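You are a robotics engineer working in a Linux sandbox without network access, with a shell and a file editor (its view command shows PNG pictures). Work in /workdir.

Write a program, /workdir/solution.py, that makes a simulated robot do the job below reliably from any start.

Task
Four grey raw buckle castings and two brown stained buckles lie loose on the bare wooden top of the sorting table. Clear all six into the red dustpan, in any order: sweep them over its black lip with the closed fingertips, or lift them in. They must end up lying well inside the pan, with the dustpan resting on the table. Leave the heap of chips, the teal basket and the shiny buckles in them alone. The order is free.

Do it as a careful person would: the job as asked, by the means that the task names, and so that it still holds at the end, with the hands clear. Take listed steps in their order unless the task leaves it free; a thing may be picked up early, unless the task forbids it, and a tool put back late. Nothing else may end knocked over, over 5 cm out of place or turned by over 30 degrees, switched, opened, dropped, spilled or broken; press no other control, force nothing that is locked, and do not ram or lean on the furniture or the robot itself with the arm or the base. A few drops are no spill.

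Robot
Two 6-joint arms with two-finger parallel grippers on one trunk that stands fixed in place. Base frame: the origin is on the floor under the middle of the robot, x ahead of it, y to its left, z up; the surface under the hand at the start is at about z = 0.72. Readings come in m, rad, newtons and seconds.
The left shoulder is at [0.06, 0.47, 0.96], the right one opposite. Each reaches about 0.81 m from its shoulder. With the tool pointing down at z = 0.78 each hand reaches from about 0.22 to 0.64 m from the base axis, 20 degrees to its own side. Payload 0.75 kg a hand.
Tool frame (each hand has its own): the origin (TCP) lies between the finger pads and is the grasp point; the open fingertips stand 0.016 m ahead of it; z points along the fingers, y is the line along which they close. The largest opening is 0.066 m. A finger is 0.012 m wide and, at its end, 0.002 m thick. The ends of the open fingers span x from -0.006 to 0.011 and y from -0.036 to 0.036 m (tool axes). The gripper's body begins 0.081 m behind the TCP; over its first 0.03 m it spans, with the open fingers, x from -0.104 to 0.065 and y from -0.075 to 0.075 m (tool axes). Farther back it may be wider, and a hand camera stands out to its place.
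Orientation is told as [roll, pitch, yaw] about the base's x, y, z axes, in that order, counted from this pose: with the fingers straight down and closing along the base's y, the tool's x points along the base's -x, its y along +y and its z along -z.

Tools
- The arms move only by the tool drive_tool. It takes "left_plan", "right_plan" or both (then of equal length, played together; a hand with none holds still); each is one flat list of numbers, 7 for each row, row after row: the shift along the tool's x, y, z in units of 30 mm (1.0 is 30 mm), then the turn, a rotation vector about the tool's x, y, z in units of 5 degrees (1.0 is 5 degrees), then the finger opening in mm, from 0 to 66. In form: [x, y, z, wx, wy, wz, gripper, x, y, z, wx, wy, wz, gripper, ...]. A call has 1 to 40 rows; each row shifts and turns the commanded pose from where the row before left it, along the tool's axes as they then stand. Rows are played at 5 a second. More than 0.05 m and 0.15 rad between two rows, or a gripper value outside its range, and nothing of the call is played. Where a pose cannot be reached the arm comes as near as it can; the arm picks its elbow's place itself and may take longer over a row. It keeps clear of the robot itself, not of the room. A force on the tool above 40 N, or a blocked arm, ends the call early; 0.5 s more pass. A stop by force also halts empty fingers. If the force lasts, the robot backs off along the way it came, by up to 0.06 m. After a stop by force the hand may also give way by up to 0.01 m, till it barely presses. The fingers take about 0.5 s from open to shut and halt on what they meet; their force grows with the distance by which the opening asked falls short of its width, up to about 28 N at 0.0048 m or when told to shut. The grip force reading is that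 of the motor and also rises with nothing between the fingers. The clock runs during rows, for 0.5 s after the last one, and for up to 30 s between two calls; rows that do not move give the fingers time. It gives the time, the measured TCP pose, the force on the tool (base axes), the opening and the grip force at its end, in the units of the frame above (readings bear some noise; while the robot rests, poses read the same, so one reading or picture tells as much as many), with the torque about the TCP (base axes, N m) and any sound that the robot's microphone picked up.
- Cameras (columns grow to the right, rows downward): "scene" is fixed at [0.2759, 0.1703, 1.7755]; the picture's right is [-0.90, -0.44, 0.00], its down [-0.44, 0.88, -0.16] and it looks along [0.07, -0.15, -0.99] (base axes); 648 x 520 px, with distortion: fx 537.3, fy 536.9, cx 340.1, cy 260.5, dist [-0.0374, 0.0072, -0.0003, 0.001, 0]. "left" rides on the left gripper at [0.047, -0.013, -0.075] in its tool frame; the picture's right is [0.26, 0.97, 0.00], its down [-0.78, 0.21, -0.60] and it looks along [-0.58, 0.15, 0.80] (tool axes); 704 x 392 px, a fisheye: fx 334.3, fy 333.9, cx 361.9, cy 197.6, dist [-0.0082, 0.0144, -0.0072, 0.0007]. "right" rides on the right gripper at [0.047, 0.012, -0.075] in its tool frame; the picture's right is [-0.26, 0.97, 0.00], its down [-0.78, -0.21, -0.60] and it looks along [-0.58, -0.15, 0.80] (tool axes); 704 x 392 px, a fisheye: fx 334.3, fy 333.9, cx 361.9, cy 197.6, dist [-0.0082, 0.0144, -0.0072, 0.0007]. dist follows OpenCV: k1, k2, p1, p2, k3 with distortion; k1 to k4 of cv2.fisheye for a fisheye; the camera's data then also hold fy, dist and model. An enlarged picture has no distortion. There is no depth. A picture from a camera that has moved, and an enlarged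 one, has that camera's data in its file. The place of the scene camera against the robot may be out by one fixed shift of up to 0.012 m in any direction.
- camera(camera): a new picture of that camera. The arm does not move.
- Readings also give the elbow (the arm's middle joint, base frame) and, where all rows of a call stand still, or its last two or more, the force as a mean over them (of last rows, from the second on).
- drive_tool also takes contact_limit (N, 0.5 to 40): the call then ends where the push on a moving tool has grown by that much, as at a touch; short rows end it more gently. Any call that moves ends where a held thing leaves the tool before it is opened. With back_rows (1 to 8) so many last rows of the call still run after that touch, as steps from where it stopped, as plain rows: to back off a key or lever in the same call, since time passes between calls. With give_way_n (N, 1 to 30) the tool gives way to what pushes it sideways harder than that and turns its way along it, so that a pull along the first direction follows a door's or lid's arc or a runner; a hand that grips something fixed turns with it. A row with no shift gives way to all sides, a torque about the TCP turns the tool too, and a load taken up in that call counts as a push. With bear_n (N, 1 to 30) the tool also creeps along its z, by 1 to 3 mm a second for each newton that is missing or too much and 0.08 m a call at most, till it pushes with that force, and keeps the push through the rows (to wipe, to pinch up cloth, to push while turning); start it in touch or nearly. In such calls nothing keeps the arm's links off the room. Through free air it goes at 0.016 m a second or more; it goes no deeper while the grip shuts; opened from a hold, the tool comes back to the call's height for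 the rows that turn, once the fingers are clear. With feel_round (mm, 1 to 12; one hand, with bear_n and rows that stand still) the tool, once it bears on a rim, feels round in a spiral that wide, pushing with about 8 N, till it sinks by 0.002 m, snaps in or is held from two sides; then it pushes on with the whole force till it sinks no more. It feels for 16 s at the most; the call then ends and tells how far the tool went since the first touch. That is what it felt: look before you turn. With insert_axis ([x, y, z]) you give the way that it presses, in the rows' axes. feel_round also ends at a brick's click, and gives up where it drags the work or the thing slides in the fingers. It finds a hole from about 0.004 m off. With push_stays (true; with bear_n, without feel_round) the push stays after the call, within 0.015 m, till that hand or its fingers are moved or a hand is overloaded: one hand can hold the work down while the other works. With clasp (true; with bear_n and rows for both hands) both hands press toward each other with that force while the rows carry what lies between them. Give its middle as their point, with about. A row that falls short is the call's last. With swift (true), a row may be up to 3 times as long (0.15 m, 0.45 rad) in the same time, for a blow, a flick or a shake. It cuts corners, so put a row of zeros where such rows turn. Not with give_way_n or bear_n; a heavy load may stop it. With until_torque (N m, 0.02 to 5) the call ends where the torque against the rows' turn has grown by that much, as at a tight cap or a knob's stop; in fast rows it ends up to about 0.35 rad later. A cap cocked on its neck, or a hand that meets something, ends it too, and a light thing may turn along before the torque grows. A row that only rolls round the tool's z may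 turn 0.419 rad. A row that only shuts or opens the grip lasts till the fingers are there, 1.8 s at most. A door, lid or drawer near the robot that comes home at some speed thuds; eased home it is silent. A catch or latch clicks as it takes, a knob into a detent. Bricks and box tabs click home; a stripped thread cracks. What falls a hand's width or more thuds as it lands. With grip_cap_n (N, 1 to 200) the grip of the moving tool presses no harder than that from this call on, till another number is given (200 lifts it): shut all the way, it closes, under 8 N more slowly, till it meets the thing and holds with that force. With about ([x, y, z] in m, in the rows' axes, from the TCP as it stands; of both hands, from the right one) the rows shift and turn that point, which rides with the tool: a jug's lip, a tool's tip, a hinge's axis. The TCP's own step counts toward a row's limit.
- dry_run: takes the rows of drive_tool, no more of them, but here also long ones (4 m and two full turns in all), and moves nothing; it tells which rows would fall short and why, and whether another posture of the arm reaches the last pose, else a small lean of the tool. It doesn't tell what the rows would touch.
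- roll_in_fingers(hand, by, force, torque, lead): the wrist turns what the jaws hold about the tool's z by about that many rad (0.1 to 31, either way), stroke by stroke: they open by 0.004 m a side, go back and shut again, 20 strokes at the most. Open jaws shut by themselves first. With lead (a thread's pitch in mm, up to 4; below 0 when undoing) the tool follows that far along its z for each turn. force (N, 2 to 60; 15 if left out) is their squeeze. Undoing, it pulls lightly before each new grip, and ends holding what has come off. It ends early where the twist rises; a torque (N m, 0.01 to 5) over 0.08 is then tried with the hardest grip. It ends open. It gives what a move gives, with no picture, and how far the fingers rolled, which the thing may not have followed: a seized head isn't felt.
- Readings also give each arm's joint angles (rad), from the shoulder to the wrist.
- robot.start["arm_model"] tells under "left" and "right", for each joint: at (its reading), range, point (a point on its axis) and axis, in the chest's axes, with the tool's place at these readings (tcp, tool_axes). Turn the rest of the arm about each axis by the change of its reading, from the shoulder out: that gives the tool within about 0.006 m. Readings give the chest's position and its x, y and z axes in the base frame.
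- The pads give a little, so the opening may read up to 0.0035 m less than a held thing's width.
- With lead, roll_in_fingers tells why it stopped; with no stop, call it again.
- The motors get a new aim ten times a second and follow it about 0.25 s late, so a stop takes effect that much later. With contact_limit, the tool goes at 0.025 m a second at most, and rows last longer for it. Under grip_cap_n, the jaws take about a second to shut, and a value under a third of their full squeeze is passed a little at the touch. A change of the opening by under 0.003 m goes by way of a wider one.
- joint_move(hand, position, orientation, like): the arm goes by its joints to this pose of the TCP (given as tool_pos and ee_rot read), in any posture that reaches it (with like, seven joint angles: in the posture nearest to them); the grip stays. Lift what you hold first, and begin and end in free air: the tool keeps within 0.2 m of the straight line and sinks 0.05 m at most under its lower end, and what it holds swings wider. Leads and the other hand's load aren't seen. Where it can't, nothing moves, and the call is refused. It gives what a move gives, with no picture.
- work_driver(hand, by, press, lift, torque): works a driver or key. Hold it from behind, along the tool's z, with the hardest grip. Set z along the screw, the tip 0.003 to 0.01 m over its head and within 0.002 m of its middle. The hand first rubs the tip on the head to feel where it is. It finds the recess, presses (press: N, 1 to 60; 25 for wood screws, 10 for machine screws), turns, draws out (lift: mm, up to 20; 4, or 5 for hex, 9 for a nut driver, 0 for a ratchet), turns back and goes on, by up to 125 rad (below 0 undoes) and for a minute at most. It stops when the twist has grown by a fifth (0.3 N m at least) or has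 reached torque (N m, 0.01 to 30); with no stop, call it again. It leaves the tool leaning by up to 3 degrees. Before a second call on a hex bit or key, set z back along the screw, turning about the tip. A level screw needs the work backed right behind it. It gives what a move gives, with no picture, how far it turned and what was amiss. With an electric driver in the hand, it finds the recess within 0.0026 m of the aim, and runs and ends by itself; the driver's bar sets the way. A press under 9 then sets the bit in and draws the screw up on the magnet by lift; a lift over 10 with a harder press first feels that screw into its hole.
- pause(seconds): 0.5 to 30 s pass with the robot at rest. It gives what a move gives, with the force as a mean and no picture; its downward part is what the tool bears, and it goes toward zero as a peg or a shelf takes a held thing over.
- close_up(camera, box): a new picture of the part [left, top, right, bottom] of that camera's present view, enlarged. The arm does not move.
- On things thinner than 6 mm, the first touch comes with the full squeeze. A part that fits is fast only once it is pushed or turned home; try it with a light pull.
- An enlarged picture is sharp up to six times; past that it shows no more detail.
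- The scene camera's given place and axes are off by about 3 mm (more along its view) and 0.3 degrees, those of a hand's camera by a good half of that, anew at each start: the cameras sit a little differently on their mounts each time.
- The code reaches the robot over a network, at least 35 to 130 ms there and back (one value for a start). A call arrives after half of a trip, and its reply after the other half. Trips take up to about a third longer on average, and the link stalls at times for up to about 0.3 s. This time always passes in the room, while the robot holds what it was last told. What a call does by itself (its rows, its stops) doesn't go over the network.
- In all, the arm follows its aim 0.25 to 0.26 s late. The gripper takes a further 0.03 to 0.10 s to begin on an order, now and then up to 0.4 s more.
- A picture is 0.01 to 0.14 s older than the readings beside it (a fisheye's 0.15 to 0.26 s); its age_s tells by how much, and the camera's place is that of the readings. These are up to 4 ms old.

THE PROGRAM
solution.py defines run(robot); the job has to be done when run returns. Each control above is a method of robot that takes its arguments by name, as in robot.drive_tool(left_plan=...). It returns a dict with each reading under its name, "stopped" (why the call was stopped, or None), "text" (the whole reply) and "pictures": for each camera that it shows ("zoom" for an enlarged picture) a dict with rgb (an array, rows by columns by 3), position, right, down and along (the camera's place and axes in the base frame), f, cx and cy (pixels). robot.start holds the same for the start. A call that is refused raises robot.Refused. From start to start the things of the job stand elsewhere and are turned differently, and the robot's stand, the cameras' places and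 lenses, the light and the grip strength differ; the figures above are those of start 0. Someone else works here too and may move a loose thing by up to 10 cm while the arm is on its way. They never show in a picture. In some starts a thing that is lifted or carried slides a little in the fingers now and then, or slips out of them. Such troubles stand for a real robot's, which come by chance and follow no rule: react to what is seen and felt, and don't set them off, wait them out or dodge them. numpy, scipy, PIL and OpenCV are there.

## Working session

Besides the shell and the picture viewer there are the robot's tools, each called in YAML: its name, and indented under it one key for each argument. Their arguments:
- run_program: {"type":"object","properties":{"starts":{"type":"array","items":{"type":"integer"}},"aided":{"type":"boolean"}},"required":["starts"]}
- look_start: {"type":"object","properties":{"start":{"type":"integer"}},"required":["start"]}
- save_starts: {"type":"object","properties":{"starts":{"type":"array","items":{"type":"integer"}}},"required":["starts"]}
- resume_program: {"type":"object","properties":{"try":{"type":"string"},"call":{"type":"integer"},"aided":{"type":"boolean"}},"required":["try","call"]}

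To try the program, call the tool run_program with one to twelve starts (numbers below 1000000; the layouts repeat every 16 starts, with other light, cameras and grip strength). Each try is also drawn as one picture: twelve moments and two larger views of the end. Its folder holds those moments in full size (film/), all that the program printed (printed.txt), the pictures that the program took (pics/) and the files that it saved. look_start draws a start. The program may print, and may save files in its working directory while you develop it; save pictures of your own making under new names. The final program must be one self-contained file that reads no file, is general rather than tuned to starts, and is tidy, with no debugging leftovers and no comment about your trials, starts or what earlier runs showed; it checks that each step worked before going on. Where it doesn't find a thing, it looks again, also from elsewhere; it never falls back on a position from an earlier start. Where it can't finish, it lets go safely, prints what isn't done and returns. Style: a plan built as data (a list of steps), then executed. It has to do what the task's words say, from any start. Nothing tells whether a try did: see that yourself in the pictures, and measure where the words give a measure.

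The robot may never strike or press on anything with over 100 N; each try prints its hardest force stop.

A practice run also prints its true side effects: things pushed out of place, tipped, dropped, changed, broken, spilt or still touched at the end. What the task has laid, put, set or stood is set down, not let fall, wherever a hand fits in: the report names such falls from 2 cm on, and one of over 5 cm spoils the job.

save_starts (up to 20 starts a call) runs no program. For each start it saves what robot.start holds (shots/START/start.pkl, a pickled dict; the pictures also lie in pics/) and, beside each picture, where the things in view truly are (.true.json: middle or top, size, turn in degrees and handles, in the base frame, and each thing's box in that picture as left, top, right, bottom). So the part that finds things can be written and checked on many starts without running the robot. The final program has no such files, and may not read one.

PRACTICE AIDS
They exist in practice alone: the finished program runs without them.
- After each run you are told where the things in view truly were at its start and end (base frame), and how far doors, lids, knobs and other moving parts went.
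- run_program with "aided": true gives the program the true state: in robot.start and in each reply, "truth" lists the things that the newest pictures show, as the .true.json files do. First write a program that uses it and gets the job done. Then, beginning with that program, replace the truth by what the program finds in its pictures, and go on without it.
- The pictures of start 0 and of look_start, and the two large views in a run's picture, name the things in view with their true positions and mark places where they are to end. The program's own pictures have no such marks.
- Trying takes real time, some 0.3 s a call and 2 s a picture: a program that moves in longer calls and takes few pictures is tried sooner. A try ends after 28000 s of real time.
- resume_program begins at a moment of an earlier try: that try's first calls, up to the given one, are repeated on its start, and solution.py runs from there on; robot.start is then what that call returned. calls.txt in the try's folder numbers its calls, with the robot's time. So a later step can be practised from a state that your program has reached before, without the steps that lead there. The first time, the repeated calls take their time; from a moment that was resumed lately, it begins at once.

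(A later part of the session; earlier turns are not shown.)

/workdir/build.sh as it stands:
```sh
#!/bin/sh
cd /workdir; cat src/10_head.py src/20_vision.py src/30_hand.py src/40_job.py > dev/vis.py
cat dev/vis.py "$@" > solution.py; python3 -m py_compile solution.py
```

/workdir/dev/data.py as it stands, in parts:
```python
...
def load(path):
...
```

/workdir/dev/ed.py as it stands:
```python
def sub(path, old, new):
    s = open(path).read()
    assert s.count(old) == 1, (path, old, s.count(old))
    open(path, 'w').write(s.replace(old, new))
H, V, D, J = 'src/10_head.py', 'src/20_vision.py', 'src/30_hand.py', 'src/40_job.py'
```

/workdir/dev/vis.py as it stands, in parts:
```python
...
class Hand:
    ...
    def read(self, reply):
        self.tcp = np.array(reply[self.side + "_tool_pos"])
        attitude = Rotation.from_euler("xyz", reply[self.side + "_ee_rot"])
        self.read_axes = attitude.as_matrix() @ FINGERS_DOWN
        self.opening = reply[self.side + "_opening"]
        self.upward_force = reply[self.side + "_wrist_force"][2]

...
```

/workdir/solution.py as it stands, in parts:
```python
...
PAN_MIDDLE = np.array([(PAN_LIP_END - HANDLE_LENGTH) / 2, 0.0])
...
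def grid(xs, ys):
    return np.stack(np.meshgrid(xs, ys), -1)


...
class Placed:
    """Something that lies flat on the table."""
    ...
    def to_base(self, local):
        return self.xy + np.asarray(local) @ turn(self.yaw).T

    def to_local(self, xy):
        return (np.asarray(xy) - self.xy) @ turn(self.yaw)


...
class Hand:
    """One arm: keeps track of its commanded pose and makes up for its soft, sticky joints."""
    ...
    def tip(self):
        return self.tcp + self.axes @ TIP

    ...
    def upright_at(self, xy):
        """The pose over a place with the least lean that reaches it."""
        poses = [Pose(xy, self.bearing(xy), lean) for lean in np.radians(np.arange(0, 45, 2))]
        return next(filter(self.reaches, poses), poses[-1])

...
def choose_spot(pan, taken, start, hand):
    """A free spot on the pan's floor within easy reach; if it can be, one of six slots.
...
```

```bash
cd /workdir && cp dev/src_017/* src/ && python3 - <<'E'
import sys
sys.path.insert(0,'dev')
from ed import sub
import subprocess
f=subprocess.check_output("grep -l 'def choose_spot' src/*",shell=True,text=True).strip()
sub(f,'''    """A free spot on the pan's floor within easy reach; if it can be, one of six slots."""
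''','''    """A free spot on the pan's floor within easy reach; if it can be, one of six slots.

    A back slot goes before the one in front of it, so that no piece is carried in over another.
    """
''')
sub(f,'''            + 4 * np.linalg.norm(local[:, None] - slots, axis=-1).min(1))
''','''            + (4 * np.linalg.norm(local[:, None] - slots, axis=-1) + 3.5 * slots[:, 0]).min(1))
''')
E
./build.sh && python3 - <<'E'
import sys, pickle, glob, numpy as np, importlib.util
sys.path.insert(0,'/workdir')
import solution as S
sys.path.insert(0,'/workdir/dev')
import solution_017 as O
class R: pass
r=R(); r.start=pickle.load(open(sorted(glob.glob('/workdir/shots/*/start.pkl'))[0],'rb'))
for py in (-0.008,-0.058,-0.108,-0.16):
  for px in (0.38,0.44):
    for order in ('ssLLLL','LLLLss'):
      for M in (O,S):
        L,Rt=M.Hand(r,'left'),M.Hand(r,'right')
        pan=M.Placed(np.array([px,py-S.PAN_MIDDLE[0]]),np.pi/2)
        taken=[];out=[];k=0
        cs=[[0.4,0.2],[0.5,0.25],[0.35,0.33],[0.58,0.15]]; ss=[pan.to_base([-0.108,0.06]),pan.to_base([-0.108,-0.06])]
        for c in order:
            h,st=(Rt,ss.pop(0)) if c=='s' else (L,np.array(cs.pop(0)))
            g=M.choose_spot(pan,taken,st,h); l=pan.to_local(g); taken.append(l)
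            out.append('%s(%3d,%3d|%2d)'%(c,round(l[0]*1000),round(l[1]*1000),round(np.degrees(h.upright_at(g).lean))))
        print('old' if M is O else 'new',px,py,' '.join(out))
E
```

```text
old 0.38 -0.008 s( 50, 56| 0) s( 50,  0| 0) L(106, 56| 0) L(106,  0| 0) L(106,-56| 0) L( 50,-56| 8)
new 0.38 -0.008 s( 50, 56| 0) s( 50,  0| 0) L( 50,-56| 8) L(106,  0| 0) L(106, 56| 0) L(106,-56| 0)
old 0.38 -0.008 L(106, 56| 0) L(106,  0| 0) L(106,-56| 0) L( 50,-56| 8) s( 50, 56| 0) s( 50,  0| 0)
new 0.38 -0.008 L( 50, 56| 0) L( 50,  0| 0) L( 50,-56| 8) L(106,-56| 0) s( 94, 80| 0) s( 94, 24| 6)
old 0.44 -0.008 s( 50, 56| 0) s( 50,  0| 8) L(106, 56| 0) L(106,  0| 0) L(106,-56| 8) L( 50,-56|20)
new 0.44 -0.008 s( 50, 56| 0) s( 50,  0| 8) L( 50,-56|20) L(106, 56| 0) L(106,  0| 0) L(106,-56| 8)
old 0.44 -0.008 L(106, 56| 0) L(106,  0| 0) L( 50, 56| 0) L(106,-56| 8) s( 50,  0| 8) s( 50,-56|18)
new 0.44 -0.008 L( 50, 56| 0) L( 50,  0|10) L(106, 56| 0) L( 50,-56|20) s(106,  0|20) s(102,-52|30)
old 0.38 -0.058 s( 50, 56| 0) s( 50,  0| 0) L(106, 56| 0) L(106,  0| 0) L(106,-56| 8) L( 50,-56|20)
new 0.38 -0.058 s( 50, 56| 0) s( 50,  0| 0) L( 50,-56|20) L(106, 56| 0) L(106,  0| 0) L(106,-56| 8)
old 0.38 -0.058 L(106, 56| 0) L(106,  0| 0) L(106,-56| 8) L( 50,-56|20) s( 50, 56| 0) s( 50,  0| 0)
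new 0.38 -0.058 L( 50, 56| 4) L( 50,  0|12) L( 50,-56|20) L(106,-56| 8) s( 94, 80| 0) s( 94, 24| 0)
old 0.44 -0.058 s( 50, 56| 0) s( 50,  0| 0) L(106, 56| 0) L(106,  0| 8) L(106,-56|18) L( 50,-56|30)
new 0.44 -0.058 s( 50, 56| 0) s( 50,  0| 0) L( 50,-56|30) L(106, 56| 0) L(106,  0| 8) L(106,-56|18)
old 0.44 -0.058 L(106, 56| 0) L(106,  0| 8) L(106,-56|18) L( 50,  0|20) s( 50, 56| 0) s( 50,-56| 8)
new 0.44 -0.058 L( 50, 56|12) L( 50,  0|20) L( 50,-56|30) L(106,  0| 8) s( 94, 80| 0) s(106,-56|20)
old 0.38 -0.108 s( 50, 56| 0) s( 50,  0| 0) L(106, 56| 2) L(106,  0|10) L(106,-56|18) L( 54,-52|30)
new 0.38 -0.108 s( 50, 56| 0) s( 50,  0| 0) L( 54,-52|30) L(106, 56| 2) L(106,  0|10) L(106,-56|18)
old 0.38 -0.108 L(106, 56| 2) L(106,  0|10) L(106,-56|18) L( 50,  0|22) s( 50, 56| 0) s( 50,-56| 0)
new 0.38 -0.108 L( 50, 56|16) L( 50,  0|22) L( 54,-52|30) L(106,-56|18) s( 94, 80| 0) s( 94, 24| 0)
old 0.44 -0.108 s( 50, 56| 0) s( 50,  0| 0) L(106, 56|10) L(106,  0|18) L(106,-56|28) L( 54,-52|42)
new 0.44 -0.108 s( 50, 56| 0) s( 50,  0| 0) L(106, 56|10) L(106,  0|18) L(106,-56|28) L( 54,-52|42)
old 0.44 -0.108 L(106, 56|10) L(106,  0|18) L(106,-56|28) L( 50, 56|24) s( 50,  0| 0) s( 50,-56| 0)
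new 0.44 -0.108 L( 50, 56|24) L( 58,  0|30) L(106, 56|10) L( 90,-44|30) s( 42,-60| 0) s(110,  4| 0)
old 0.38 -0.16 s( 50, 56| 0) s( 50,  0| 0) L(106, 56|14) L(106,  0|22) L(110,-56|30) L( 62,-48|42)
new 0.38 -0.16 s( 50, 56| 0) s( 50,  0| 0) L(106, 56|14) L(106,  0|22) L(110,-56|30) L( 62,-48|42)
old 0.38 -0.16 L(106, 56|14) L(106,  0|22) L(110,-56|30) L( 50, 56|30) s( 50,  0| 0) s( 50,-56| 0)
new 0.38 -0.16 L( 50, 56|30) L( 70,  8|30) L(106, 56|14) L(110,-56|30) s( 50,-56| 0) s(118, -4| 0)
old 0.44 -0.16 s( 50, 56| 0) s( 50,  0| 0) L(106, 56|22) L(110,  0|30) L(118,-52|38) L(118, 84|16)
new 0.44 -0.16 s( 50, 56| 0) s( 50,  0| 0) L(106, 56|22) L(110,  0|30) L(118,-52|38) L( 66, 84|28)
old 0.44 -0.16 L(106, 56|22) L(110,  0|30) L( 62, 84|30) L(118,-52|38) s( 50,  0| 0) s( 50,-56| 0)
new 0.44 -0.16 L( 74, 60|30) L(110,  0|30) L(118, 84|16) L(118,-52|38) s( 50,  0| 0) s( 50,-56| 0)
```

```bash
cd /workdir && cp dev/src_017/* src/ && python3 - <<'E'
import sys
sys.path.insert(0,'dev')
from ed import sub
import subprocess
f=subprocess.check_output("grep -l 'def choose_spot' src/*",shell=True,text=True).strip()
sub(f,'''def choose_spot(pan, taken, start, hand):
    """A free spot on the pan's floor within easy reach; if it can be, one of six slots."""
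    slots = grid([0.05, 0.106], [-0.056, 0, 0.056]).reshape(-1, 2)
''','''def choose_spot(pan, taken, loose, start, hand):
    """A free spot on the pan's floor within easy reach; if it can be, one of six slots.

    The back slots are left to pieces from behind the pan. With none of those left they are filled
    first, so that no piece is carried in over another.
    """
    slots = grid([0.05, 0.106], [-0.056, 0, 0.056]).reshape(-1, 2)
    slot_costs = 3.5 * slots[:, 0] * all(pan.to_local(piece.xy)[0] > 0 for piece in loose)
''')
sub(f,'''            + 4 * np.linalg.norm(local[:, None] - slots, axis=-1).min(1))
''','''            + (4 * np.linalg.norm(local[:, None] - slots, axis=-1) + slot_costs).min(1))
''')
f=subprocess.check_output("grep -l 'goal = hand.upright_at(choose_spot' src/*",shell=True,text=True).strip()
sub(f,'choose_spot(self.pan, self.taken, hand.tip[:2], hand)','choose_spot(self.pan, self.taken, self.loose, hand.tip[:2], hand)')
E
./build.sh && diff dev/solution_017.py solution.py; awk 'length>105' solution.py; python3 - <<'E'
import sys, pickle, glob, numpy as np, importlib.util
sys.path.insert(0,'/workdir')
import solution as M
class R: pass
r=R(); r.start=pickle.load(open(sorted(glob.glob('/workdir/shots/*/start.pkl'))[0],'rb'))
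for py in (-0.008,-0.058,-0.108,-0.16):
  for px in (0.38,0.44):
    for order in ('ssLLLL','LLLLss','sLLLLs'):
        L,Rt=M.Hand(r,'left'),M.Hand(r,'right')
        pan=M.Placed(np.array([px,py-M.PAN_MIDDLE[0]]),np.pi/2)
        taken=[];out=[];k=0
        cs=[[0.4,0.2],[0.5,0.25],[0.35,0.33],[0.58,0.15]]; ss=[pan.to_base([-0.108,0.06]),pan.to_base([-0.108,-0.06])]
        for c in order:
            loose=[M.Placed(np.array(p),0) for p in cs+ss]
            h,st=(Rt,ss.pop(0)) if c=='s' else (L,np.array(cs.pop(0)))
            g=M.choose_spot(pan,taken,loose,st,h); l=pan.to_local(g); taken.append(l)
            out.append('%s(%3d,%3d|%2d)'%(c,round(l[0]*1000),round(l[1]*1000),round(np.degrees(h.upright_at(g).lean))))
        print(px,py,' '.join(out))
E
```

```text
732,733c732,737
< def choose_spot(pan, taken, start, hand):
<     """A free spot on the pan's floor within easy reach; if it can be, one of six slots."""
---
> def choose_spot(pan, taken, loose, start, hand):
>     """A free spot on the pan's floor within easy reach; if it can be, one of six slots.
> 
>     The back slots are left to pieces from behind the pan. With none of those left they are filled
>     first, so that no piece is carried in over another.
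>     """
734a739
>     slot_costs = 3.5 * slots[:, 0] * all(pan.to_local(piece.xy)[0] > 0 for piece in loose)
739c744
<             + 4 * np.linalg.norm(local[:, None] - slots, axis=-1).min(1))
---
>             + (4 * np.linalg.norm(local[:, None] - slots, axis=-1) + slot_costs).min(1))
1150c1155
<         goal = hand.upright_at(choose_spot(self.pan, self.taken, hand.tip[:2], hand))
---
>         goal = hand.upright_at(choose_spot(self.pan, self.taken, self.loose, hand.tip[:2], hand))
0.38 -0.008 s( 50, 56| 0) s( 50,  0| 0) L( 50,-56| 8) L(106,  0| 0) L(106, 56| 0) L(106,-56| 0)
0.38 -0.008 L(106, 56| 0) L(106,  0| 0) L(106,-56| 0) L( 50,-56| 8) s( 50, 56| 0) s( 50,  0| 0)
0.38 -0.008 s( 50, 56| 0) L(106, 56| 0) L(106,  0| 0) L(106,-56| 0) L( 50,-56| 8) s( 50,  0| 0)
0.44 -0.008 s( 50, 56| 0) s( 50,  0| 8) L( 50,-56|20) L(106, 56| 0) L(106,  0| 0) L(106,-56| 8)
0.44 -0.008 L(106, 56| 0) L(106,  0| 0) L( 50, 56| 0) L(106,-56| 8) s( 50,  0| 8) s( 50,-56|18)
0.44 -0.008 s( 50, 56| 0) L(106, 56| 0) L(106,  0| 0) L(106,-56| 8) L( 50,  0|10) s( 50,-56|18)
0.38 -0.058 s( 50, 56| 0) s( 50,  0| 0) L( 50,-56|20) L(106, 56| 0) L(106,  0| 0) L(106,-56| 8)
0.38 -0.058 L(106, 56| 0) L(106,  0| 0) L(106,-56| 8) L( 50,-56|20) s( 50, 56| 0) s( 50,  0| 0)
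0.38 -0.058 s( 50, 56| 0) L(106, 56| 0) L(106,  0| 0) L(106,-56| 8) L( 50,-56|20) s( 50,  0| 0)
0.44 -0.058 s( 50, 56| 0) s( 50,  0| 0) L( 50,-56|30) L(106, 56| 0) L(106,  0| 8) L(106,-56|18)
0.44 -0.058 L(106, 56| 0) L(106,  0| 8) L(106,-56|18) L( 50,  0|20) s( 50, 56| 0) s( 50,-56| 8)
0.44 -0.058 s( 50, 56| 0) L(106, 56| 0) L(106,  0| 8) L(106,-56|18) L( 50,  0|20) s( 50,-56| 8)
0.38 -0.108 s( 50, 56| 0) s( 50,  0| 0) L( 54,-52|30) L(106, 56| 2) L(106,  0|10) L(106,-56|18)
0.38 -0.108 L(106, 56| 2) L(106,  0|10) L(106,-56|18) L( 50,  0|22) s( 50, 56| 0) s( 50,-56| 0)
0.38 -0.108 s( 50, 56| 0) L(106, 56| 2) L(106,  0|10) L(106,-56|18) L( 50,  0|22) s( 50,-56| 0)
0.44 -0.108 s( 50, 56| 0) s( 50,  0| 0) L(106, 56|10) L(106,  0|18) L(106,-56|28) L( 54,-52|42)
0.44 -0.108 L(106, 56|10) L(106,  0|18) L(106,-56|28) L( 50, 56|24) s( 50,  0| 0) s( 50,-56| 0)
0.44 -0.108 s( 50, 56| 0) L(106, 56|10) L(106,  0|18) L(106,-56|28) L( 54,  4|30) s( 50,-56| 0)
0.38 -0.16 s( 50, 56| 0) s( 50,  0| 0) L(106, 56|14) L(106,  0|22) L(110,-56|30) L( 62,-48|42)
0.38 -0.16 L(106, 56|14) L(106,  0|22) L(110,-56|30) L( 50, 56|30) s( 50,  0| 0) s( 50,-56| 0)
0.38 -0.16 s( 50, 56| 0) L(106, 56|14) L(106,  0|22) L(110,-56|30) L( 54,  4|34) s( 50,-56| 0)
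0.44 -0.16 s( 50, 56| 0) s( 50,  0| 0) L(106, 56|22) L(110,  0|30) L(118,-52|38) L( 66, 84|28)
0.44 -0.16 L(106, 56|22) L(110,  0|30) L( 62, 84|30) L(118,-52|38) s( 50,  0| 0) s( 50,-56| 0)
0.44 -0.16 s( 50, 56| 0) L(106, 56|22) L(110,  0|30) L(118,-52|38) L(118, 84|16) s( 50,  0| 0)
```

run_program:
  starts: [112,113,114,115,116,117,118,119,120,121,122,123]
  aided: false

```text
start 112: the program ran to its end; ended at 277 s after 277 calls; force stops 0; side effects: none; picture: runs/018_start112/film.png
truly, at the start (base frame, m): raw buckle casting middle [0.452, 0.216, 0.722], turned -165.0 degrees; dustpan middle [0.38, -0.008, 0.752], turned 90.0 degrees; raw buckle casting middle [0.499, 0.342, 0.722], turned 61.0 degrees; raw buckle casting middle [0.596, 0.158, 0.722], turned -80.0 degrees; raw buckle casting middle [0.636, 0.265, 0.722], turned -53.0 degrees; stained buckle middle [0.44, -0.16, 0.722], turned 90.0 degrees; stained buckle middle [0.32, -0.16, 0.722], turned 90.0 degrees; buckle middle [0.694, 0.551, 0.744], turned -135.0 degrees; buckle middle [0.74, 0.497, 0.745], turned 27.0 degrees; buckle middle [0.692, 0.6, 0.751], turned -82.0 degrees; buckle middle [0.737, 0.555, 0.754], turned -91.0 degrees; buckle middle [0.653, 0.647, 0.74], turned -94.0 degrees; buckle middle [0.802, 0.446, 0.739], turned 61.0 degrees
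truly, at the end (base frame, m): raw buckle casting middle [0.436, -0.008, 0.726], turned -141.0 degrees; dustpan middle [0.379, -0.009, 0.752], turned 90.0 degrees; raw buckle casting middle [0.324, 0.056, 0.726], turned 32.0 degrees; raw buckle casting middle [0.434, 0.046, 0.726], turned -140.0 degrees; raw buckle casting middle [0.38, 0.049, 0.726], turned -143.0 degrees; stained buckle middle [0.376, -0.003, 0.725], turned 145.0 degrees; stained buckle middle [0.321, 0.002, 0.725], turned 150.0 degrees
set_down: stopped in row 1 (left hand): the held thing left the tool; the commanded pose is now the measured one
Done: all six pieces lie well inside the dustpan.

start 113: the program ran to its end; ended at 237 s after 239 calls; force stops 0; side effects: none; picture: runs/018_start113/film.png
truly, at the start (base frame, m): raw buckle casting middle [0.41, 0.381, 0.722], turned -51.0 degrees; dustpan middle [0.43, -0.008, 0.752], turned 90.0 degrees; raw buckle casting middle [0.414, 0.255, 0.722], turned 36.0 degrees; raw buckle casting middle [0.544, 0.213, 0.722], turned 20.0 degrees; raw buckle casting middle [0.677, 0.275, 0.722], turned -112.0 degrees; stained buckle middle [0.49, -0.16, 0.722], turned 90.0 degrees; stained buckle middle [0.37, -0.16, 0.722], turned 90.0 degrees
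truly, at the end (base frame, m): raw buckle casting middle [0.435, 0.05, 0.726], turned -139.0 degrees; dustpan middle [0.43, -0.008, 0.752], turned 90.0 degrees; raw buckle casting middle [0.371, 0.057, 0.726], turned 37.0 degrees; raw buckle casting middle [0.484, -0.002, 0.726], turned 42.0 degrees; raw buckle casting middle [0.482, 0.047, 0.726], turned -128.0 degrees; stained buckle middle [0.43, -0.002, 0.725], turned 142.0 degrees; stained buckle middle [0.372, 0.0, 0.725], turned 147.0 degrees
set_down: stopped in row 1 (left hand): the held thing left the tool; the commanded pose is now the measured one
Done: all six pieces lie well inside the dustpan.

start 114: the program ran to its end; ended at 202 s after 201 calls; force stops 0; side effects: none; picture: runs/018_start114/film.png
truly, at the start (base frame, m): raw buckle casting middle [0.436, 0.204, 0.722], turned 99.0 degrees; dustpan middle [0.38, -0.058, 0.752], turned 90.0 degrees; raw buckle casting middle [0.337, 0.347, 0.722], turned -21.0 degrees; raw buckle casting middle [0.544, 0.195, 0.722], turned 31.0 degrees; raw buckle casting middle [0.454, 0.266, 0.722], turned 90.0 degrees; stained buckle middle [0.44, -0.21, 0.722], turned 90.0 degrees; stained buckle middle [0.32, -0.21, 0.722], turned 90.0 degrees
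truly, at the end (base frame, m): raw buckle casting middle [0.438, -0.052, 0.726], turned 37.0 degrees; dustpan middle [0.381, -0.058, 0.752], turned 90.0 degrees; raw buckle casting middle [0.431, 0.009, 0.726], turned 39.0 degrees; raw buckle casting middle [0.382, 0.005, 0.726], turned 34.0 degrees; raw buckle casting middle [0.327, 0.007, 0.726], turned 30.0 degrees; stained buckle middle [0.381, -0.049, 0.725], turned 142.0 degrees; stained buckle middle [0.324, -0.045, 0.725], turned 149.0 degrees
Done: all six pieces lie well inside the dustpan.

start 115: the program ran to its end; ended at 198 s after 205 calls; force stops 0; side effects: none; picture: runs/018_start115/film.png
truly, at the start (base frame, m): raw buckle casting middle [0.406, 0.297, 0.722], turned -13.0 degrees; dustpan middle [0.38, -0.058, 0.752], turned 90.0 degrees; raw buckle casting middle [0.469, 0.309, 0.722], turned -16.0 degrees; raw buckle casting middle [0.543, 0.095, 0.722], turned -16.0 degrees; raw buckle casting middle [0.496, 0.181, 0.722], turned 167.0 degrees; stained buckle middle [0.44, -0.21, 0.722], turned 90.0 degrees; stained buckle middle [0.32, -0.21, 0.722], turned 90.0 degrees
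truly, at the end (base frame, m): raw buckle casting middle [0.325, 0.014, 0.726], turned 29.0 degrees; dustpan middle [0.379, -0.057, 0.752], turned 90.0 degrees; raw buckle casting middle [0.381, 0.012, 0.726], turned 34.0 degrees; raw buckle casting middle [0.421, -0.064, 0.726], turned -57.0 degrees; raw buckle casting middle [0.45, -0.02, 0.726], turned -144.0 degrees; stained buckle middle [0.383, -0.05, 0.725], turned 143.0 degrees; stained buckle middle [0.321, -0.046, 0.725], turned 149.0 degrees
Done: all six pieces lie well inside the dustpan.

start 116: the program ran to its end; ended at 236 s after 240 calls; force stops 0; side effects: none; picture: runs/018_start116/film.png
truly, at the start (base frame, m): raw buckle casting middle [0.379, 0.225, 0.722], turned -110.0 degrees; dustpan middle [0.38, -0.058, 0.752], turned 90.0 degrees; raw buckle casting middle [0.328, 0.371, 0.722], turned -75.0 degrees; raw buckle casting middle [0.605, 0.155, 0.722], turned -71.0 degrees; raw buckle casting middle [0.469, 0.302, 0.722], turned -102.0 degrees; stained buckle middle [0.44, -0.21, 0.722], turned 90.0 degrees; stained buckle middle [0.32, -0.21, 0.722], turned 90.0 degrees; buckle middle [0.694, 0.501, 0.744], turned -135.0 degrees; buckle middle [0.74, 0.447, 0.745], turned 27.0 degrees
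truly, at the end (base frame, m): raw buckle casting middle [0.434, -0.058, 0.726], turned -144.0 degrees; dustpan middle [0.38, -0.057, 0.752], turned 90.0 degrees; raw buckle casting middle [0.384, 0.001, 0.726], turned -146.0 degrees; raw buckle casting middle [0.438, 0.0, 0.726], turned -142.0 degrees; raw buckle casting middle [0.33, -0.001, 0.726], turned -150.0 degrees; stained buckle middle [0.382, -0.053, 0.725], turned 143.0 degrees; stained buckle middle [0.326, -0.054, 0.725], turned 148.0 degrees
Done: all six pieces lie well inside the dustpan.

start 117: the program ran to its end; ended at 306 s after 314 calls; force stops 0; side effects: none; picture: runs/018_start117/film.png
truly, at the start (base frame, m): raw buckle casting middle [0.481, 0.316, 0.722], turned -71.0 degrees; dustpan middle [0.38, -0.058, 0.752], turned 90.0 degrees; raw buckle casting middle [0.344, 0.247, 0.722], turned -39.0 degrees; raw buckle casting middle [0.613, 0.224, 0.722], turned 31.0 degrees; raw buckle casting middle [0.459, 0.17, 0.722], turned 172.0 degrees; stained buckle middle [0.44, -0.21, 0.722], turned 90.0 degrees; stained buckle middle [0.32, -0.21, 0.722], turned 90.0 degrees
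truly, at the end (base frame, m): raw buckle casting middle [0.387, 0.002, 0.726], turned -146.0 degrees; dustpan middle [0.38, -0.058, 0.752], turned 90.0 degrees; raw buckle casting middle [0.333, 0.003, 0.726], turned -152.0 degrees; raw buckle casting middle [0.434, 0.004, 0.726], turned 38.0 degrees; raw buckle casting middle [0.437, -0.051, 0.726], turned -145.0 degrees; stained buckle middle [0.384, -0.048, 0.725], turned 143.0 degrees; stained buckle middle [0.325, -0.048, 0.725], turned 149.0 degrees
carry: stopped in row 7 (left hand): the held thing left the tool; the commanded pose is now the measured one
carry: stopped in row 3 (left hand): the held thing left the tool; the commanded pose is now the measured one
Done: all six pieces lie well inside the dustpan.

start 118: the program ran to its end; ended at 199 s after 205 calls; force stops 0; side effects: none; picture: runs/018_start118/film.png
truly, at the start (base frame, m): raw buckle casting middle [0.429, 0.255, 0.722], turned -28.0 degrees; dustpan middle [0.38, -0.108, 0.752], turned 90.0 degrees; raw buckle casting middle [0.458, 0.121, 0.722], turned -108.0 degrees; raw buckle casting middle [0.499, 0.224, 0.722], turned -30.0 degrees; raw buckle casting middle [0.566, 0.179, 0.722], turned -89.0 degrees; stained buckle middle [0.44, -0.26, 0.722], turned 90.0 degrees; stained buckle middle [0.32, -0.26, 0.722], turned 90.0 degrees
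truly, at the end (base frame, m): raw buckle casting middle [0.435, -0.034, 0.726], turned 35.0 degrees; dustpan middle [0.38, -0.108, 0.752], turned 90.0 degrees; raw buckle casting middle [0.435, -0.097, 0.726], turned -147.0 degrees; raw buckle casting middle [0.323, -0.037, 0.726], turned 27.0 degrees; raw buckle casting middle [0.385, -0.045, 0.726], turned -149.0 degrees; stained buckle middle [0.384, -0.101, 0.725], turned 139.0 degrees; stained buckle middle [0.325, -0.1, 0.725], turned 144.0 degrees
Done: all six pieces lie well inside the dustpan.

start 119: the program ran to its end; ended at 389 s after 374 calls; force stops 0; side effects: none; picture: runs/018_start119/film.png
truly, at the start (base frame, m): raw buckle casting middle [0.354, 0.333, 0.722], turned 117.0 degrees; dustpan middle [0.38, -0.008, 0.752], turned 90.0 degrees; raw buckle casting middle [0.468, 0.345, 0.722], turned 94.0 degrees; raw buckle casting middle [0.65, 0.24, 0.722], turned -162.0 degrees; raw buckle casting middle [0.585, 0.173, 0.722], turned -164.0 degrees; stained buckle middle [0.44, -0.16, 0.722], turned 90.0 degrees; stained buckle middle [0.32, -0.16, 0.722], turned 90.0 degrees; sample tray middle [0.69, -0.2, 0.747], turned -180.0 degrees
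truly, at the end (base frame, m): raw buckle casting middle [0.37, -0.019, 0.726], turned 39.0 degrees; dustpan middle [0.43, -0.074, 0.752], turned 92.0 degrees; raw buckle casting middle [0.361, -0.07, 0.726], turned 29.0 degrees; raw buckle casting middle [0.478, -0.014, 0.726], turned -137.0 degrees; raw buckle casting middle [0.423, -0.015, 0.726], turned -141.0 degrees; stained buckle middle [0.486, -0.065, 0.725], turned 137.0 degrees; stained buckle middle [0.429, -0.065, 0.725], turned 45.0 degrees
approach: the pan is in the way
carry: stopped in row 6 (left hand): the held thing left the tool; the commanded pose is now the measured one
Done: all six pieces lie well inside the dustpan.

start 120: the program ran to its end; ended at 198 s after 204 calls; force stops 0; side effects: none; picture: runs/018_start120/film.png
truly, at the start (base frame, m): raw buckle casting middle [0.504, 0.265, 0.722], turned -40.0 degrees; dustpan middle [0.38, -0.058, 0.752], turned 90.0 degrees; raw buckle casting middle [0.357, 0.224, 0.722], turned -94.0 degrees; raw buckle casting middle [0.607, 0.238, 0.722], turned -17.0 degrees; raw buckle casting middle [0.444, 0.295, 0.722], turned 22.0 degrees; stained buckle middle [0.44, -0.21, 0.722], turned 90.0 degrees; stained buckle middle [0.32, -0.21, 0.722], turned 90.0 degrees
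truly, at the end (base frame, m): raw buckle casting middle [0.318, -0.003, 0.726], turned -151.0 degrees; dustpan middle [0.38, -0.058, 0.752], turned 90.0 degrees; raw buckle casting middle [0.43, -0.06, 0.726], turned -144.0 degrees; raw buckle casting middle [0.43, 0.002, 0.726], turned -51.0 degrees; raw buckle casting middle [0.373, 0.001, 0.726], turned 36.0 degrees; stained buckle middle [0.379, -0.056, 0.725], turned 142.0 degrees; stained buckle middle [0.325, -0.048, 0.725], turned 148.0 degrees
Done: all six pieces lie well inside the dustpan.

start 121: the program ran to its end; ended at 310 s after 300 calls; force stops 0; side effects: none; picture: runs/018_start121/film.png
truly, at the start (base frame, m): raw buckle casting middle [0.495, 0.346, 0.722], turned 52.0 degrees; dustpan middle [0.38, -0.008, 0.752], turned 90.0 degrees; raw buckle casting middle [0.373, 0.392, 0.722], turned 148.0 degrees; raw buckle casting middle [0.435, 0.233, 0.722], turned -62.0 degrees; raw buckle casting middle [0.576, 0.135, 0.722], turned -83.0 degrees; stained buckle middle [0.44, -0.16, 0.722], turned 90.0 degrees; stained buckle middle [0.32, -0.16, 0.722], turned 90.0 degrees; sample tray middle [0.69, -0.2, 0.747], turned -180.0 degrees
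truly, at the end (base frame, m): raw buckle casting middle [0.323, 0.059, 0.726], turned 33.0 degrees; dustpan middle [0.38, -0.008, 0.752], turned 90.0 degrees; raw buckle casting middle [0.38, 0.053, 0.726], turned 37.0 degrees; raw buckle casting middle [0.439, -0.005, 0.726], turned -142.0 degrees; raw buckle casting middle [0.441, 0.05, 0.726], turned -138.0 degrees; stained buckle middle [0.384, -0.006, 0.725], turned 146.0 degrees; stained buckle middle [0.323, -0.004, 0.725], turned 151.0 degrees
carry: stopped in row 10 (left hand): the held thing left the tool; the commanded pose is now the measured one
carry: stopped in row 16 (left hand): the held thing left the tool; the commanded pose is now the measured one
put_back: stopped in row 1 (left hand): the held thing left the tool; the commanded pose is now the measured one
Done: all six pieces lie well inside the dustpan.

start 122: the program ran to its end; ended at 276 s after 268 calls; force stops 0; side effects: none; picture: runs/018_start122/film.png
truly, at the start (base frame, m): raw buckle casting middle [0.426, 0.255, 0.722], turned -88.0 degrees; dustpan middle [0.38, -0.008, 0.752], turned 90.0 degrees; raw buckle casting middle [0.434, 0.394, 0.722], turned -1.0 degrees; raw buckle casting middle [0.601, 0.148, 0.722], turned 89.0 degrees; raw buckle casting middle [0.644, 0.31, 0.722], turned 129.0 degrees; stained buckle middle [0.44, -0.16, 0.722], turned 90.0 degrees; stained buckle middle [0.32, -0.16, 0.722], turned 90.0 degrees
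truly, at the end (base frame, m): raw buckle casting middle [0.442, -0.008, 0.726], turned -142.0 degrees; dustpan middle [0.38, -0.008, 0.752], turned 90.0 degrees; raw buckle casting middle [0.324, 0.063, 0.726], turned 32.0 degrees; raw buckle casting middle [0.435, 0.056, 0.726], turned 42.0 degrees; raw buckle casting middle [0.382, 0.057, 0.726], turned 36.0 degrees; stained buckle middle [0.38, -0.001, 0.725], turned 146.0 degrees; stained buckle middle [0.325, 0.005, 0.725], turned 152.0 degrees
Done: all six pieces lie well inside the dustpan.

start 123: the program ran to its end; ended at 251 s after 243 calls; force stops 0; side effects: none; picture: runs/018_start123/film.png
truly, at the start (base frame, m): raw buckle casting middle [0.433, 0.368, 0.722], turned 37.0 degrees; dustpan middle [0.38, -0.058, 0.752], turned 90.0 degrees; raw buckle casting middle [0.351, 0.179, 0.722], turned 52.0 degrees; raw buckle casting middle [0.495, 0.201, 0.722], turned -103.0 degrees; raw buckle casting middle [0.6, 0.132, 0.722], turned -163.0 degrees; stained buckle middle [0.44, -0.21, 0.722], turned 90.0 degrees; stained buckle middle [0.32, -0.21, 0.722], turned 90.0 degrees
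truly, at the end (base frame, m): raw buckle casting middle [0.317, 0.003, 0.726], turned 28.0 degrees; dustpan middle [0.38, -0.058, 0.752], turned 90.0 degrees; raw buckle casting middle [0.433, -0.049, 0.726], turned 35.0 degrees; raw buckle casting middle [0.382, -0.007, 0.726], turned -146.0 degrees; raw buckle casting middle [0.438, -0.001, 0.726], turned -141.0 degrees; stained buckle middle [0.382, -0.055, 0.725], turned 143.0 degrees; stained buckle middle [0.326, -0.051, 0.725], turned 148.0 degrees
Done: all six pieces lie well inside the dustpan.
```

```bash
cd /workdir; grep -c . runs/0*/printed.txt >/dev/null; grep -H -E 'left the tool|slipped' runs/0*/printed.txt | grep -v -E '^runs/0(09|10|11|13|14)' | sed 's/printed.txt://; s/; the commanded.*//' | cut -c1-150; cat dev/trace.py
```

```text
runs/004_start0/carry: stopped in row 5 (right hand): the held thing left the tool
runs/004_start0/carry: stopped in row 14 (right hand): the held thing left the tool
runs/004_start1/carry: stopped in row 4 (left hand): the held thing left the tool
runs/004_start1/carry: stopped in row 12 (left hand): the held thing left the tool
runs/005_start0/carry: the piece has slipped in the fingers
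runs/005_start1/set_down: stopped in row 1 (left hand): the held thing left the tool
runs/005_start1/carry: the piece has slipped in the fingers
runs/006_start8/carry: stopped in row 5 (left hand): the held thing left the tool
runs/006_start9/carry: stopped in row 12 (left hand): the held thing left the tool
runs/007_start14/carry: stopped in row 2 (left hand): the held thing left the tool
runs/007_start15/carry: stopped in row 2 (left hand): the held thing left the tool
runs/007_start15/put_back: stopped in row 1 (left hand): the held thing left the tool
runs/007_start17/carry: stopped in row 1 (left hand): the held thing left the tool
runs/007_start18/carry: stopped in row 6 (left hand): the held thing left the tool
runs/007_start19/carry: stopped in row 9 (left hand): the held thing left the tool
runs/007_start19/carry: stopped in row 5 (left hand): the held thing left the tool
runs/008_start35/carry: stopped in row 7 (right hand): the held thing left the tool
runs/012_start55/carry: stopped in row 2 (left hand): the held thing left the tool
runs/015_start59/carry: stopped in row 10 (left hand): the held thing left the tool
runs/016_start13/carry: stopped in row 5 (left hand): the held thing left the tool
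runs/017_start102/set_down: stopped in row 1 (left hand): the held thing left the tool
runs/017_start107/carry: stopped in row 6 (left hand): the held thing left the tool
runs/017_start109/carry: stopped in row 7 (left hand): the held thing left the tool
runs/017_start109/carry: stopped in row 8 (left hand): the held thing left the tool
runs/017_start110/carry: stopped in row 8 (left hand): the held thing left the tool
runs/017_start110/carry: stopped in row 6 (left hand): the held thing left the tool
runs/018_start112/set_down: stopped in row 1 (left hand): the held thing left the tool
runs/018_start113/set_down: stopped in row 1 (left hand): the held thing left the tool
runs/018_start117/carry: stopped in row 7 (left hand): the held thing left the tool
runs/018_start117/carry: stopped in row 3 (left hand): the held thing left the tool
runs/018_start119/carry: stopped in row 6 (left hand): the held thing left the tool
runs/018_start121/carry: stopped in row 10 (left hand): the held thing left the tool
runs/018_start121/carry: stopped in row 16 (left hand): the held thing left the tool
runs/018_start121/put_back: stopped in row 1 (left hand): the held thing left the tool


# ---- development tracing (not part of the final program)
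import pickle as _pickle, time as _time
np.set_printoptions(precision=4, suppress=True, linewidth=200)
_LINES, _PICS = [], []
def _log(s): _LINES.append(s)
_drive = Hand.drive
_N = [0]
def _traced_drive(self, tcp, axes, heading, speed, rest_rows=0):
    _N[0] += 1
    if _N[0] > 700: raise SystemExit('watchdog')
    try: _drive(self, tcp, axes, heading, speed, rest_rows)
    finally:
        p = self.pose; r = self._reply
        _log(f"{r['time_s']:6.1f} {self.side[0]} tip {p.xy[0]*1000:.1f} {p.xy[1]*1000:.1f} h {self.height*1000:.1f} hd {np.degrees(p.heading):.0f} ln {np.degrees(p.lean):.1f} roll {np.degrees(self.axes[2,1]):.1f} lag {' '.join('%.1f' % v for v in (self.tcp - tcp) * 1000)} F {r[self.side + '_wrist_force']} op {self.opening*1000:.1f} {r['stopped'] or ''} {' '.join(l for l in r['text'].splitlines() if 'reach' in l)}")
Hand.drive = _traced_drive
_read = Hand.read
def _traced_read(self, reply): self._reply = reply; _read(self, reply)
Hand.read = _traced_read
_skew = measure_skew
def measure_skew(*a):
    s = _skew(*a); _log('   skew ' + ('NONE' if s is None else str(np.degrees(rotation_vector(s)).round(2)))); return s
_find_pan = find_pan
def find_pan(*a, **k):
    p = _find_pan(*a, **k); _log('   pan ' + ('NONE' if p is None else f'{p.to_base([0.0435, 0])} {np.degrees(p.yaw):.1f}')); return p
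_find_pieces = find_pieces
def find_pieces(top, *a, **k):
    ps = _find_pieces(top, *a, **k); e = EdgeMap(top)
    _log('   pieces ' + '; '.join(f'{p.xy[0]*1000:.1f} {p.xy[1]*1000:.1f} {np.degrees(p.yaw):.0f}d s={e.fit(np.r_[p.xy, p.yaw]):.2f}' for p in ps)); return ps
def _wrap_step(name):
    f = getattr(Job, name)
    def g(self, subject, *more):
        _log(f'-- {name} {more or ""}' + (f' {subject.piece.xy} hd {np.degrees(subject.grasp.pose.heading):.0f} ln {np.degrees(subject.grasp.pose.lean):.0f} op {subject.grasp.opening:.3f} cost {subject.grasp.cost:.2f}' if isinstance(subject, Errand) and name in ('approach', 'pinch') else ''))
        try: f(self, subject, *more)
        except Exception as e: _log(f'!! {name}: {e}'); raise
    setattr(Job, name, g)
for _n in [n for n in ('park', 'approach', 'straddle', 'pinch', 'slide', 'carry', 'set_down', 'release', 'put_back', 'look_out', 'draw_pan') if hasattr(Job, n)]: _wrap_step(_n)
_run = run
def run(robot):
    try: _run(robot)
    finally: open('trace.txt', 'w').write('\n'.join(_LINES) + '\n')
```

View /workdir/runs/018_start121/film.png

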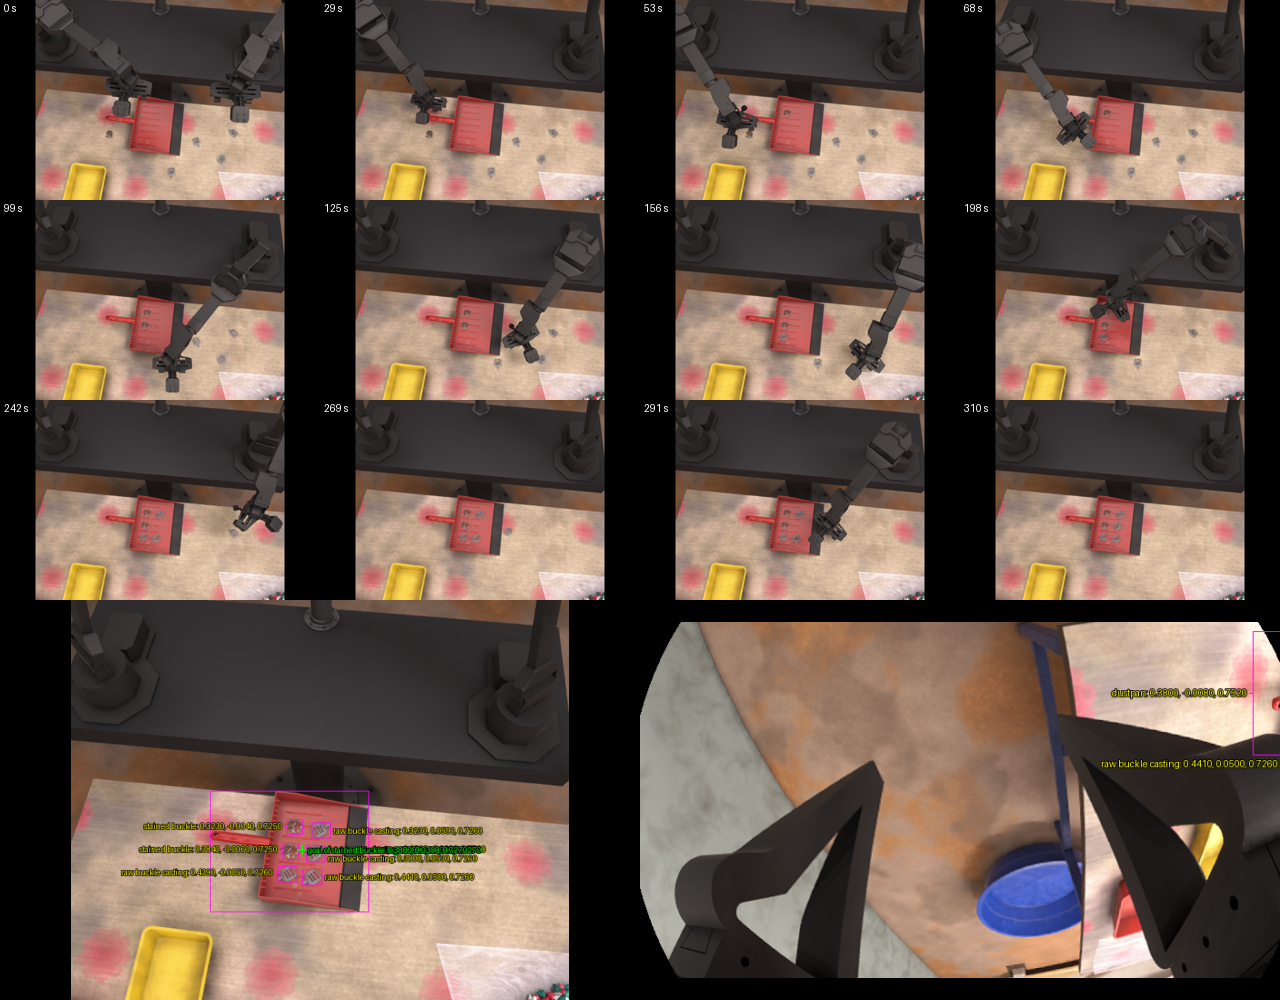

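```bash
cd /workdir && for d in 007_start14 007_start15 007_start17 007_start18 007_start19 008_start35 012_start55 015_start59 016_start13; do f=runs/$d/trace.txt; [ -f $f ] || { echo no $d; continue; }; echo "=== $d"; python3 - $f <<'E'
import sys,re
L=open(sys.argv[1]).read().splitlines()
for i,l in enumerate(L):
    if l.startswith('!! carry') and 'left the tool' in l or l.startswith('!! set_down'):
        j=max(k for k in range(i) if L[k].startswith('-- pinch'))
        for m in L[j:i+1]:
            if m.startswith('   pan'): continue
            print(re.sub(r'stopped in.*','STOP',m)[:150])
        print()
E
done
```

```text
=== 007_start14
-- pinch  [0.3993 0.1635] hd -36 ln 0 op 0.052 cost 0.05
 388.4 l tip 399.5 162.4 h 4.2 hd -37 ln 0.2 roll -0.2 lag 1.9 0.2 -3.0 F [-3.5, 2.8, -0.4] op 29.3 
-- carry 
 389.8 l tip 395.4 166.3 h 16.8 hd -37 ln -1.5 roll 0.2 lag -1.9 3.7 -17.3 F [-3.6, 2.7, 3.0] op 19.2 STOP
!! carry: STOP

=== 007_start15
-- pinch  [0.4893 0.0451] hd -36 ln 8 op 0.052 cost 0.20
 307.5 l tip 490.4 41.5 h 7.3 hd -40 ln 8.8 roll -0.1 lag 0.1 -5.1 2.3 F [11.0, -12.2, 3.7] op 29.4 
-- carry 
 309.0 l tip 485.0 47.1 h 13.1 hd -39 ln 6.8 roll 0.1 lag -4.9 0.1 -20.9 F [-1.8, 2.6, 0.7] op 19.1 STOP
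!! carry: STOP

=== 007_start17
-- pinch  [0.4156 0.2523] hd -55 ln 0 op 0.052 cost -0.16
 202.0 l tip 412.5 254.0 h 0.7 hd -54 ln -1.0 roll -0.2 lag 1.1 -0.7 -1.6 F [0.7, 0.3, -0.3] op 30.8 
-- carry 
 203.0 l tip 409.4 256.0 h 21.5 hd -55 ln -2.1 roll -0.7 lag -1.7 1.1 -12.6 F [4.4, -2.4, -9.6] op 28.4 
 203.7 l tip 411.1 252.9 h 23.9 hd -54 ln -1.8 roll -0.5 lag -14.2 74.2 -10.2 F [5.7, -4.0, 1.0] op 16.9 STOP
!! carry: STOP

=== 007_start18
-- pinch  [0.3351 0.3432] hd -111 ln 0 op 0.052 cost -0.05
 330.4 l tip 331.4 345.1 h 1.0 hd -112 ln -0.2 roll -0.9 lag 0.9 -0.7 -1.0 F [3.4, -0.3, 0.1] op 31.2 
-- carry 
 331.4 l tip 329.9 346.0 h 29.4 hd -112 ln -0.2 roll -1.6 lag -0.4 0.1 -4.6 F [7.3, -2.3, -9.5] op 31.2 
 333.2 l tip 372.6 259.8 h 30.0 hd -88 ln -0.7 roll -1.3 lag -62.3 127.0 -4.0 F [11.3, -6.4, -8.8] op 20.4 STOP
!! carry: STOP

=== 007_start19
-- pinch  [0.4046 0.2901] hd -103 ln 0 op 0.052 cost -0.07
 220.8 l tip 404.5 291.1 h 0.3 hd -102 ln -0.0 roll -0.2 lag 0.5 -0.6 -1.7 F [1.3, 0.3, 0.4] op 31.2 
-- carry 
 221.8 l tip 401.6 293.0 h 23.6 hd -102 ln -0.3 roll -1.1 lag -2.1 1.2 -10.4 F [10.1, -6.0, -9.7] op 31.2 
 223.2 l tip 410.1 249.2 h 28.2 hd -87 ln -0.6 roll -1.0 lag -26.3 113.7 -5.8 F [12.3, -8.2, -8.7] op 19.8 STOP
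!! carry: STOP

=== 008_start35
-- pinch  [ 0.4406 -0.2108] hd -0 ln 0 op 0.052 cost -0.14
  28.0 r tip 441.1 -210.4 h 2.0 hd 0 ln -0.0 roll -0.0 lag -0.6 0.6 -0.5 F [-9.2, -5.9, 1.1] op 27.7 
-- carry 
  29.0 r tip 435.8 -214.1 h 18.1 hd 0 ln -1.5 roll -1.2 lag -5.5 -2.8 -16.0 F [-2.1, -1.8, -9.4] op 27.7 
  31.4 r tip 443.8 -153.5 h 36.7 hd 57 ln 0.4 roll 0.1 lag -0.9 -0.7 2.7 F [-15.0, -11.9, 2.8] op 27.7 
  32.7 r tip 439.5 -157.3 h 76.3 hd 58 ln -2.1 roll 0.7 lag -4.7 -4.0 -17.8 F [-2.0, -1.0, -9.4] op 27.7 
  35.1 r tip 324.5 -60.3 h 80.1 hd 58 ln -1.9 roll -0.3 lag 1.1 -6.9 -14.0 F [-2.7, -2.7, -1.2] op 16.4 STOP
!! carry: STOP

=== 012_start55
=== 015_start59
-- pinch  [0.4361 0.3651] hd -54 ln 0 op 0.052 cost 0.07
 316.5 l tip 432.7 364.8 h 0.6 hd -54 ln -0.6 roll -0.3 lag 0.7 -0.5 -1.4 F [1.9, 0.4, -0.9] op 31.0  
-- carry 
 317.5 l tip 430.0 365.8 h 24.7 hd -54 ln -1.4 roll -0.8 lag -1.7 0.4 -9.4 F [6.1, -1.2, -10.4] op 31.0  
 320.3 l tip 427.8 156.2 h 27.7 hd -52 ln -2.1 roll -0.2 lag 1.7 20.1 -6.4 F [12.1, -10.0, -4.6] op 19.2 STOP
!! carry: STOP

=== 016_start13
-- pinch  [0.5573 0.1943] hd 40 ln 0 op 0.066 cost 0.42
 362.9 l tip 554.6 193.3 h -0.7 hd 41 ln -0.0 roll 0.1 lag 0.5 -1.4 0.7 F [-0.2, -0.6, 4.5] op 41.3  
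-- carry 
 364.1 l tip 548.3 197.1 h 22.6 hd 41 ln -0.6 roll 2.1 lag -5.3 2.1 -22.3 F [12.2, -6.9, -6.9] op 41.3  
 364.9 l tip 546.6 198.1 h 28.2 hd 41 ln -0.8 roll 2.5 lag -6.9 3.0 -24.0 F [-0.3, 0.5, -7.8] op 41.3  
 366.5 l tip 528.0 202.2 h 37.7 hd 20 ln -1.7 roll 0.8 lag 69.5 -14.4 -7.3 F [-20.8, 11.8, 2.6] op 30.5 STOP
!! carry: STOP
```

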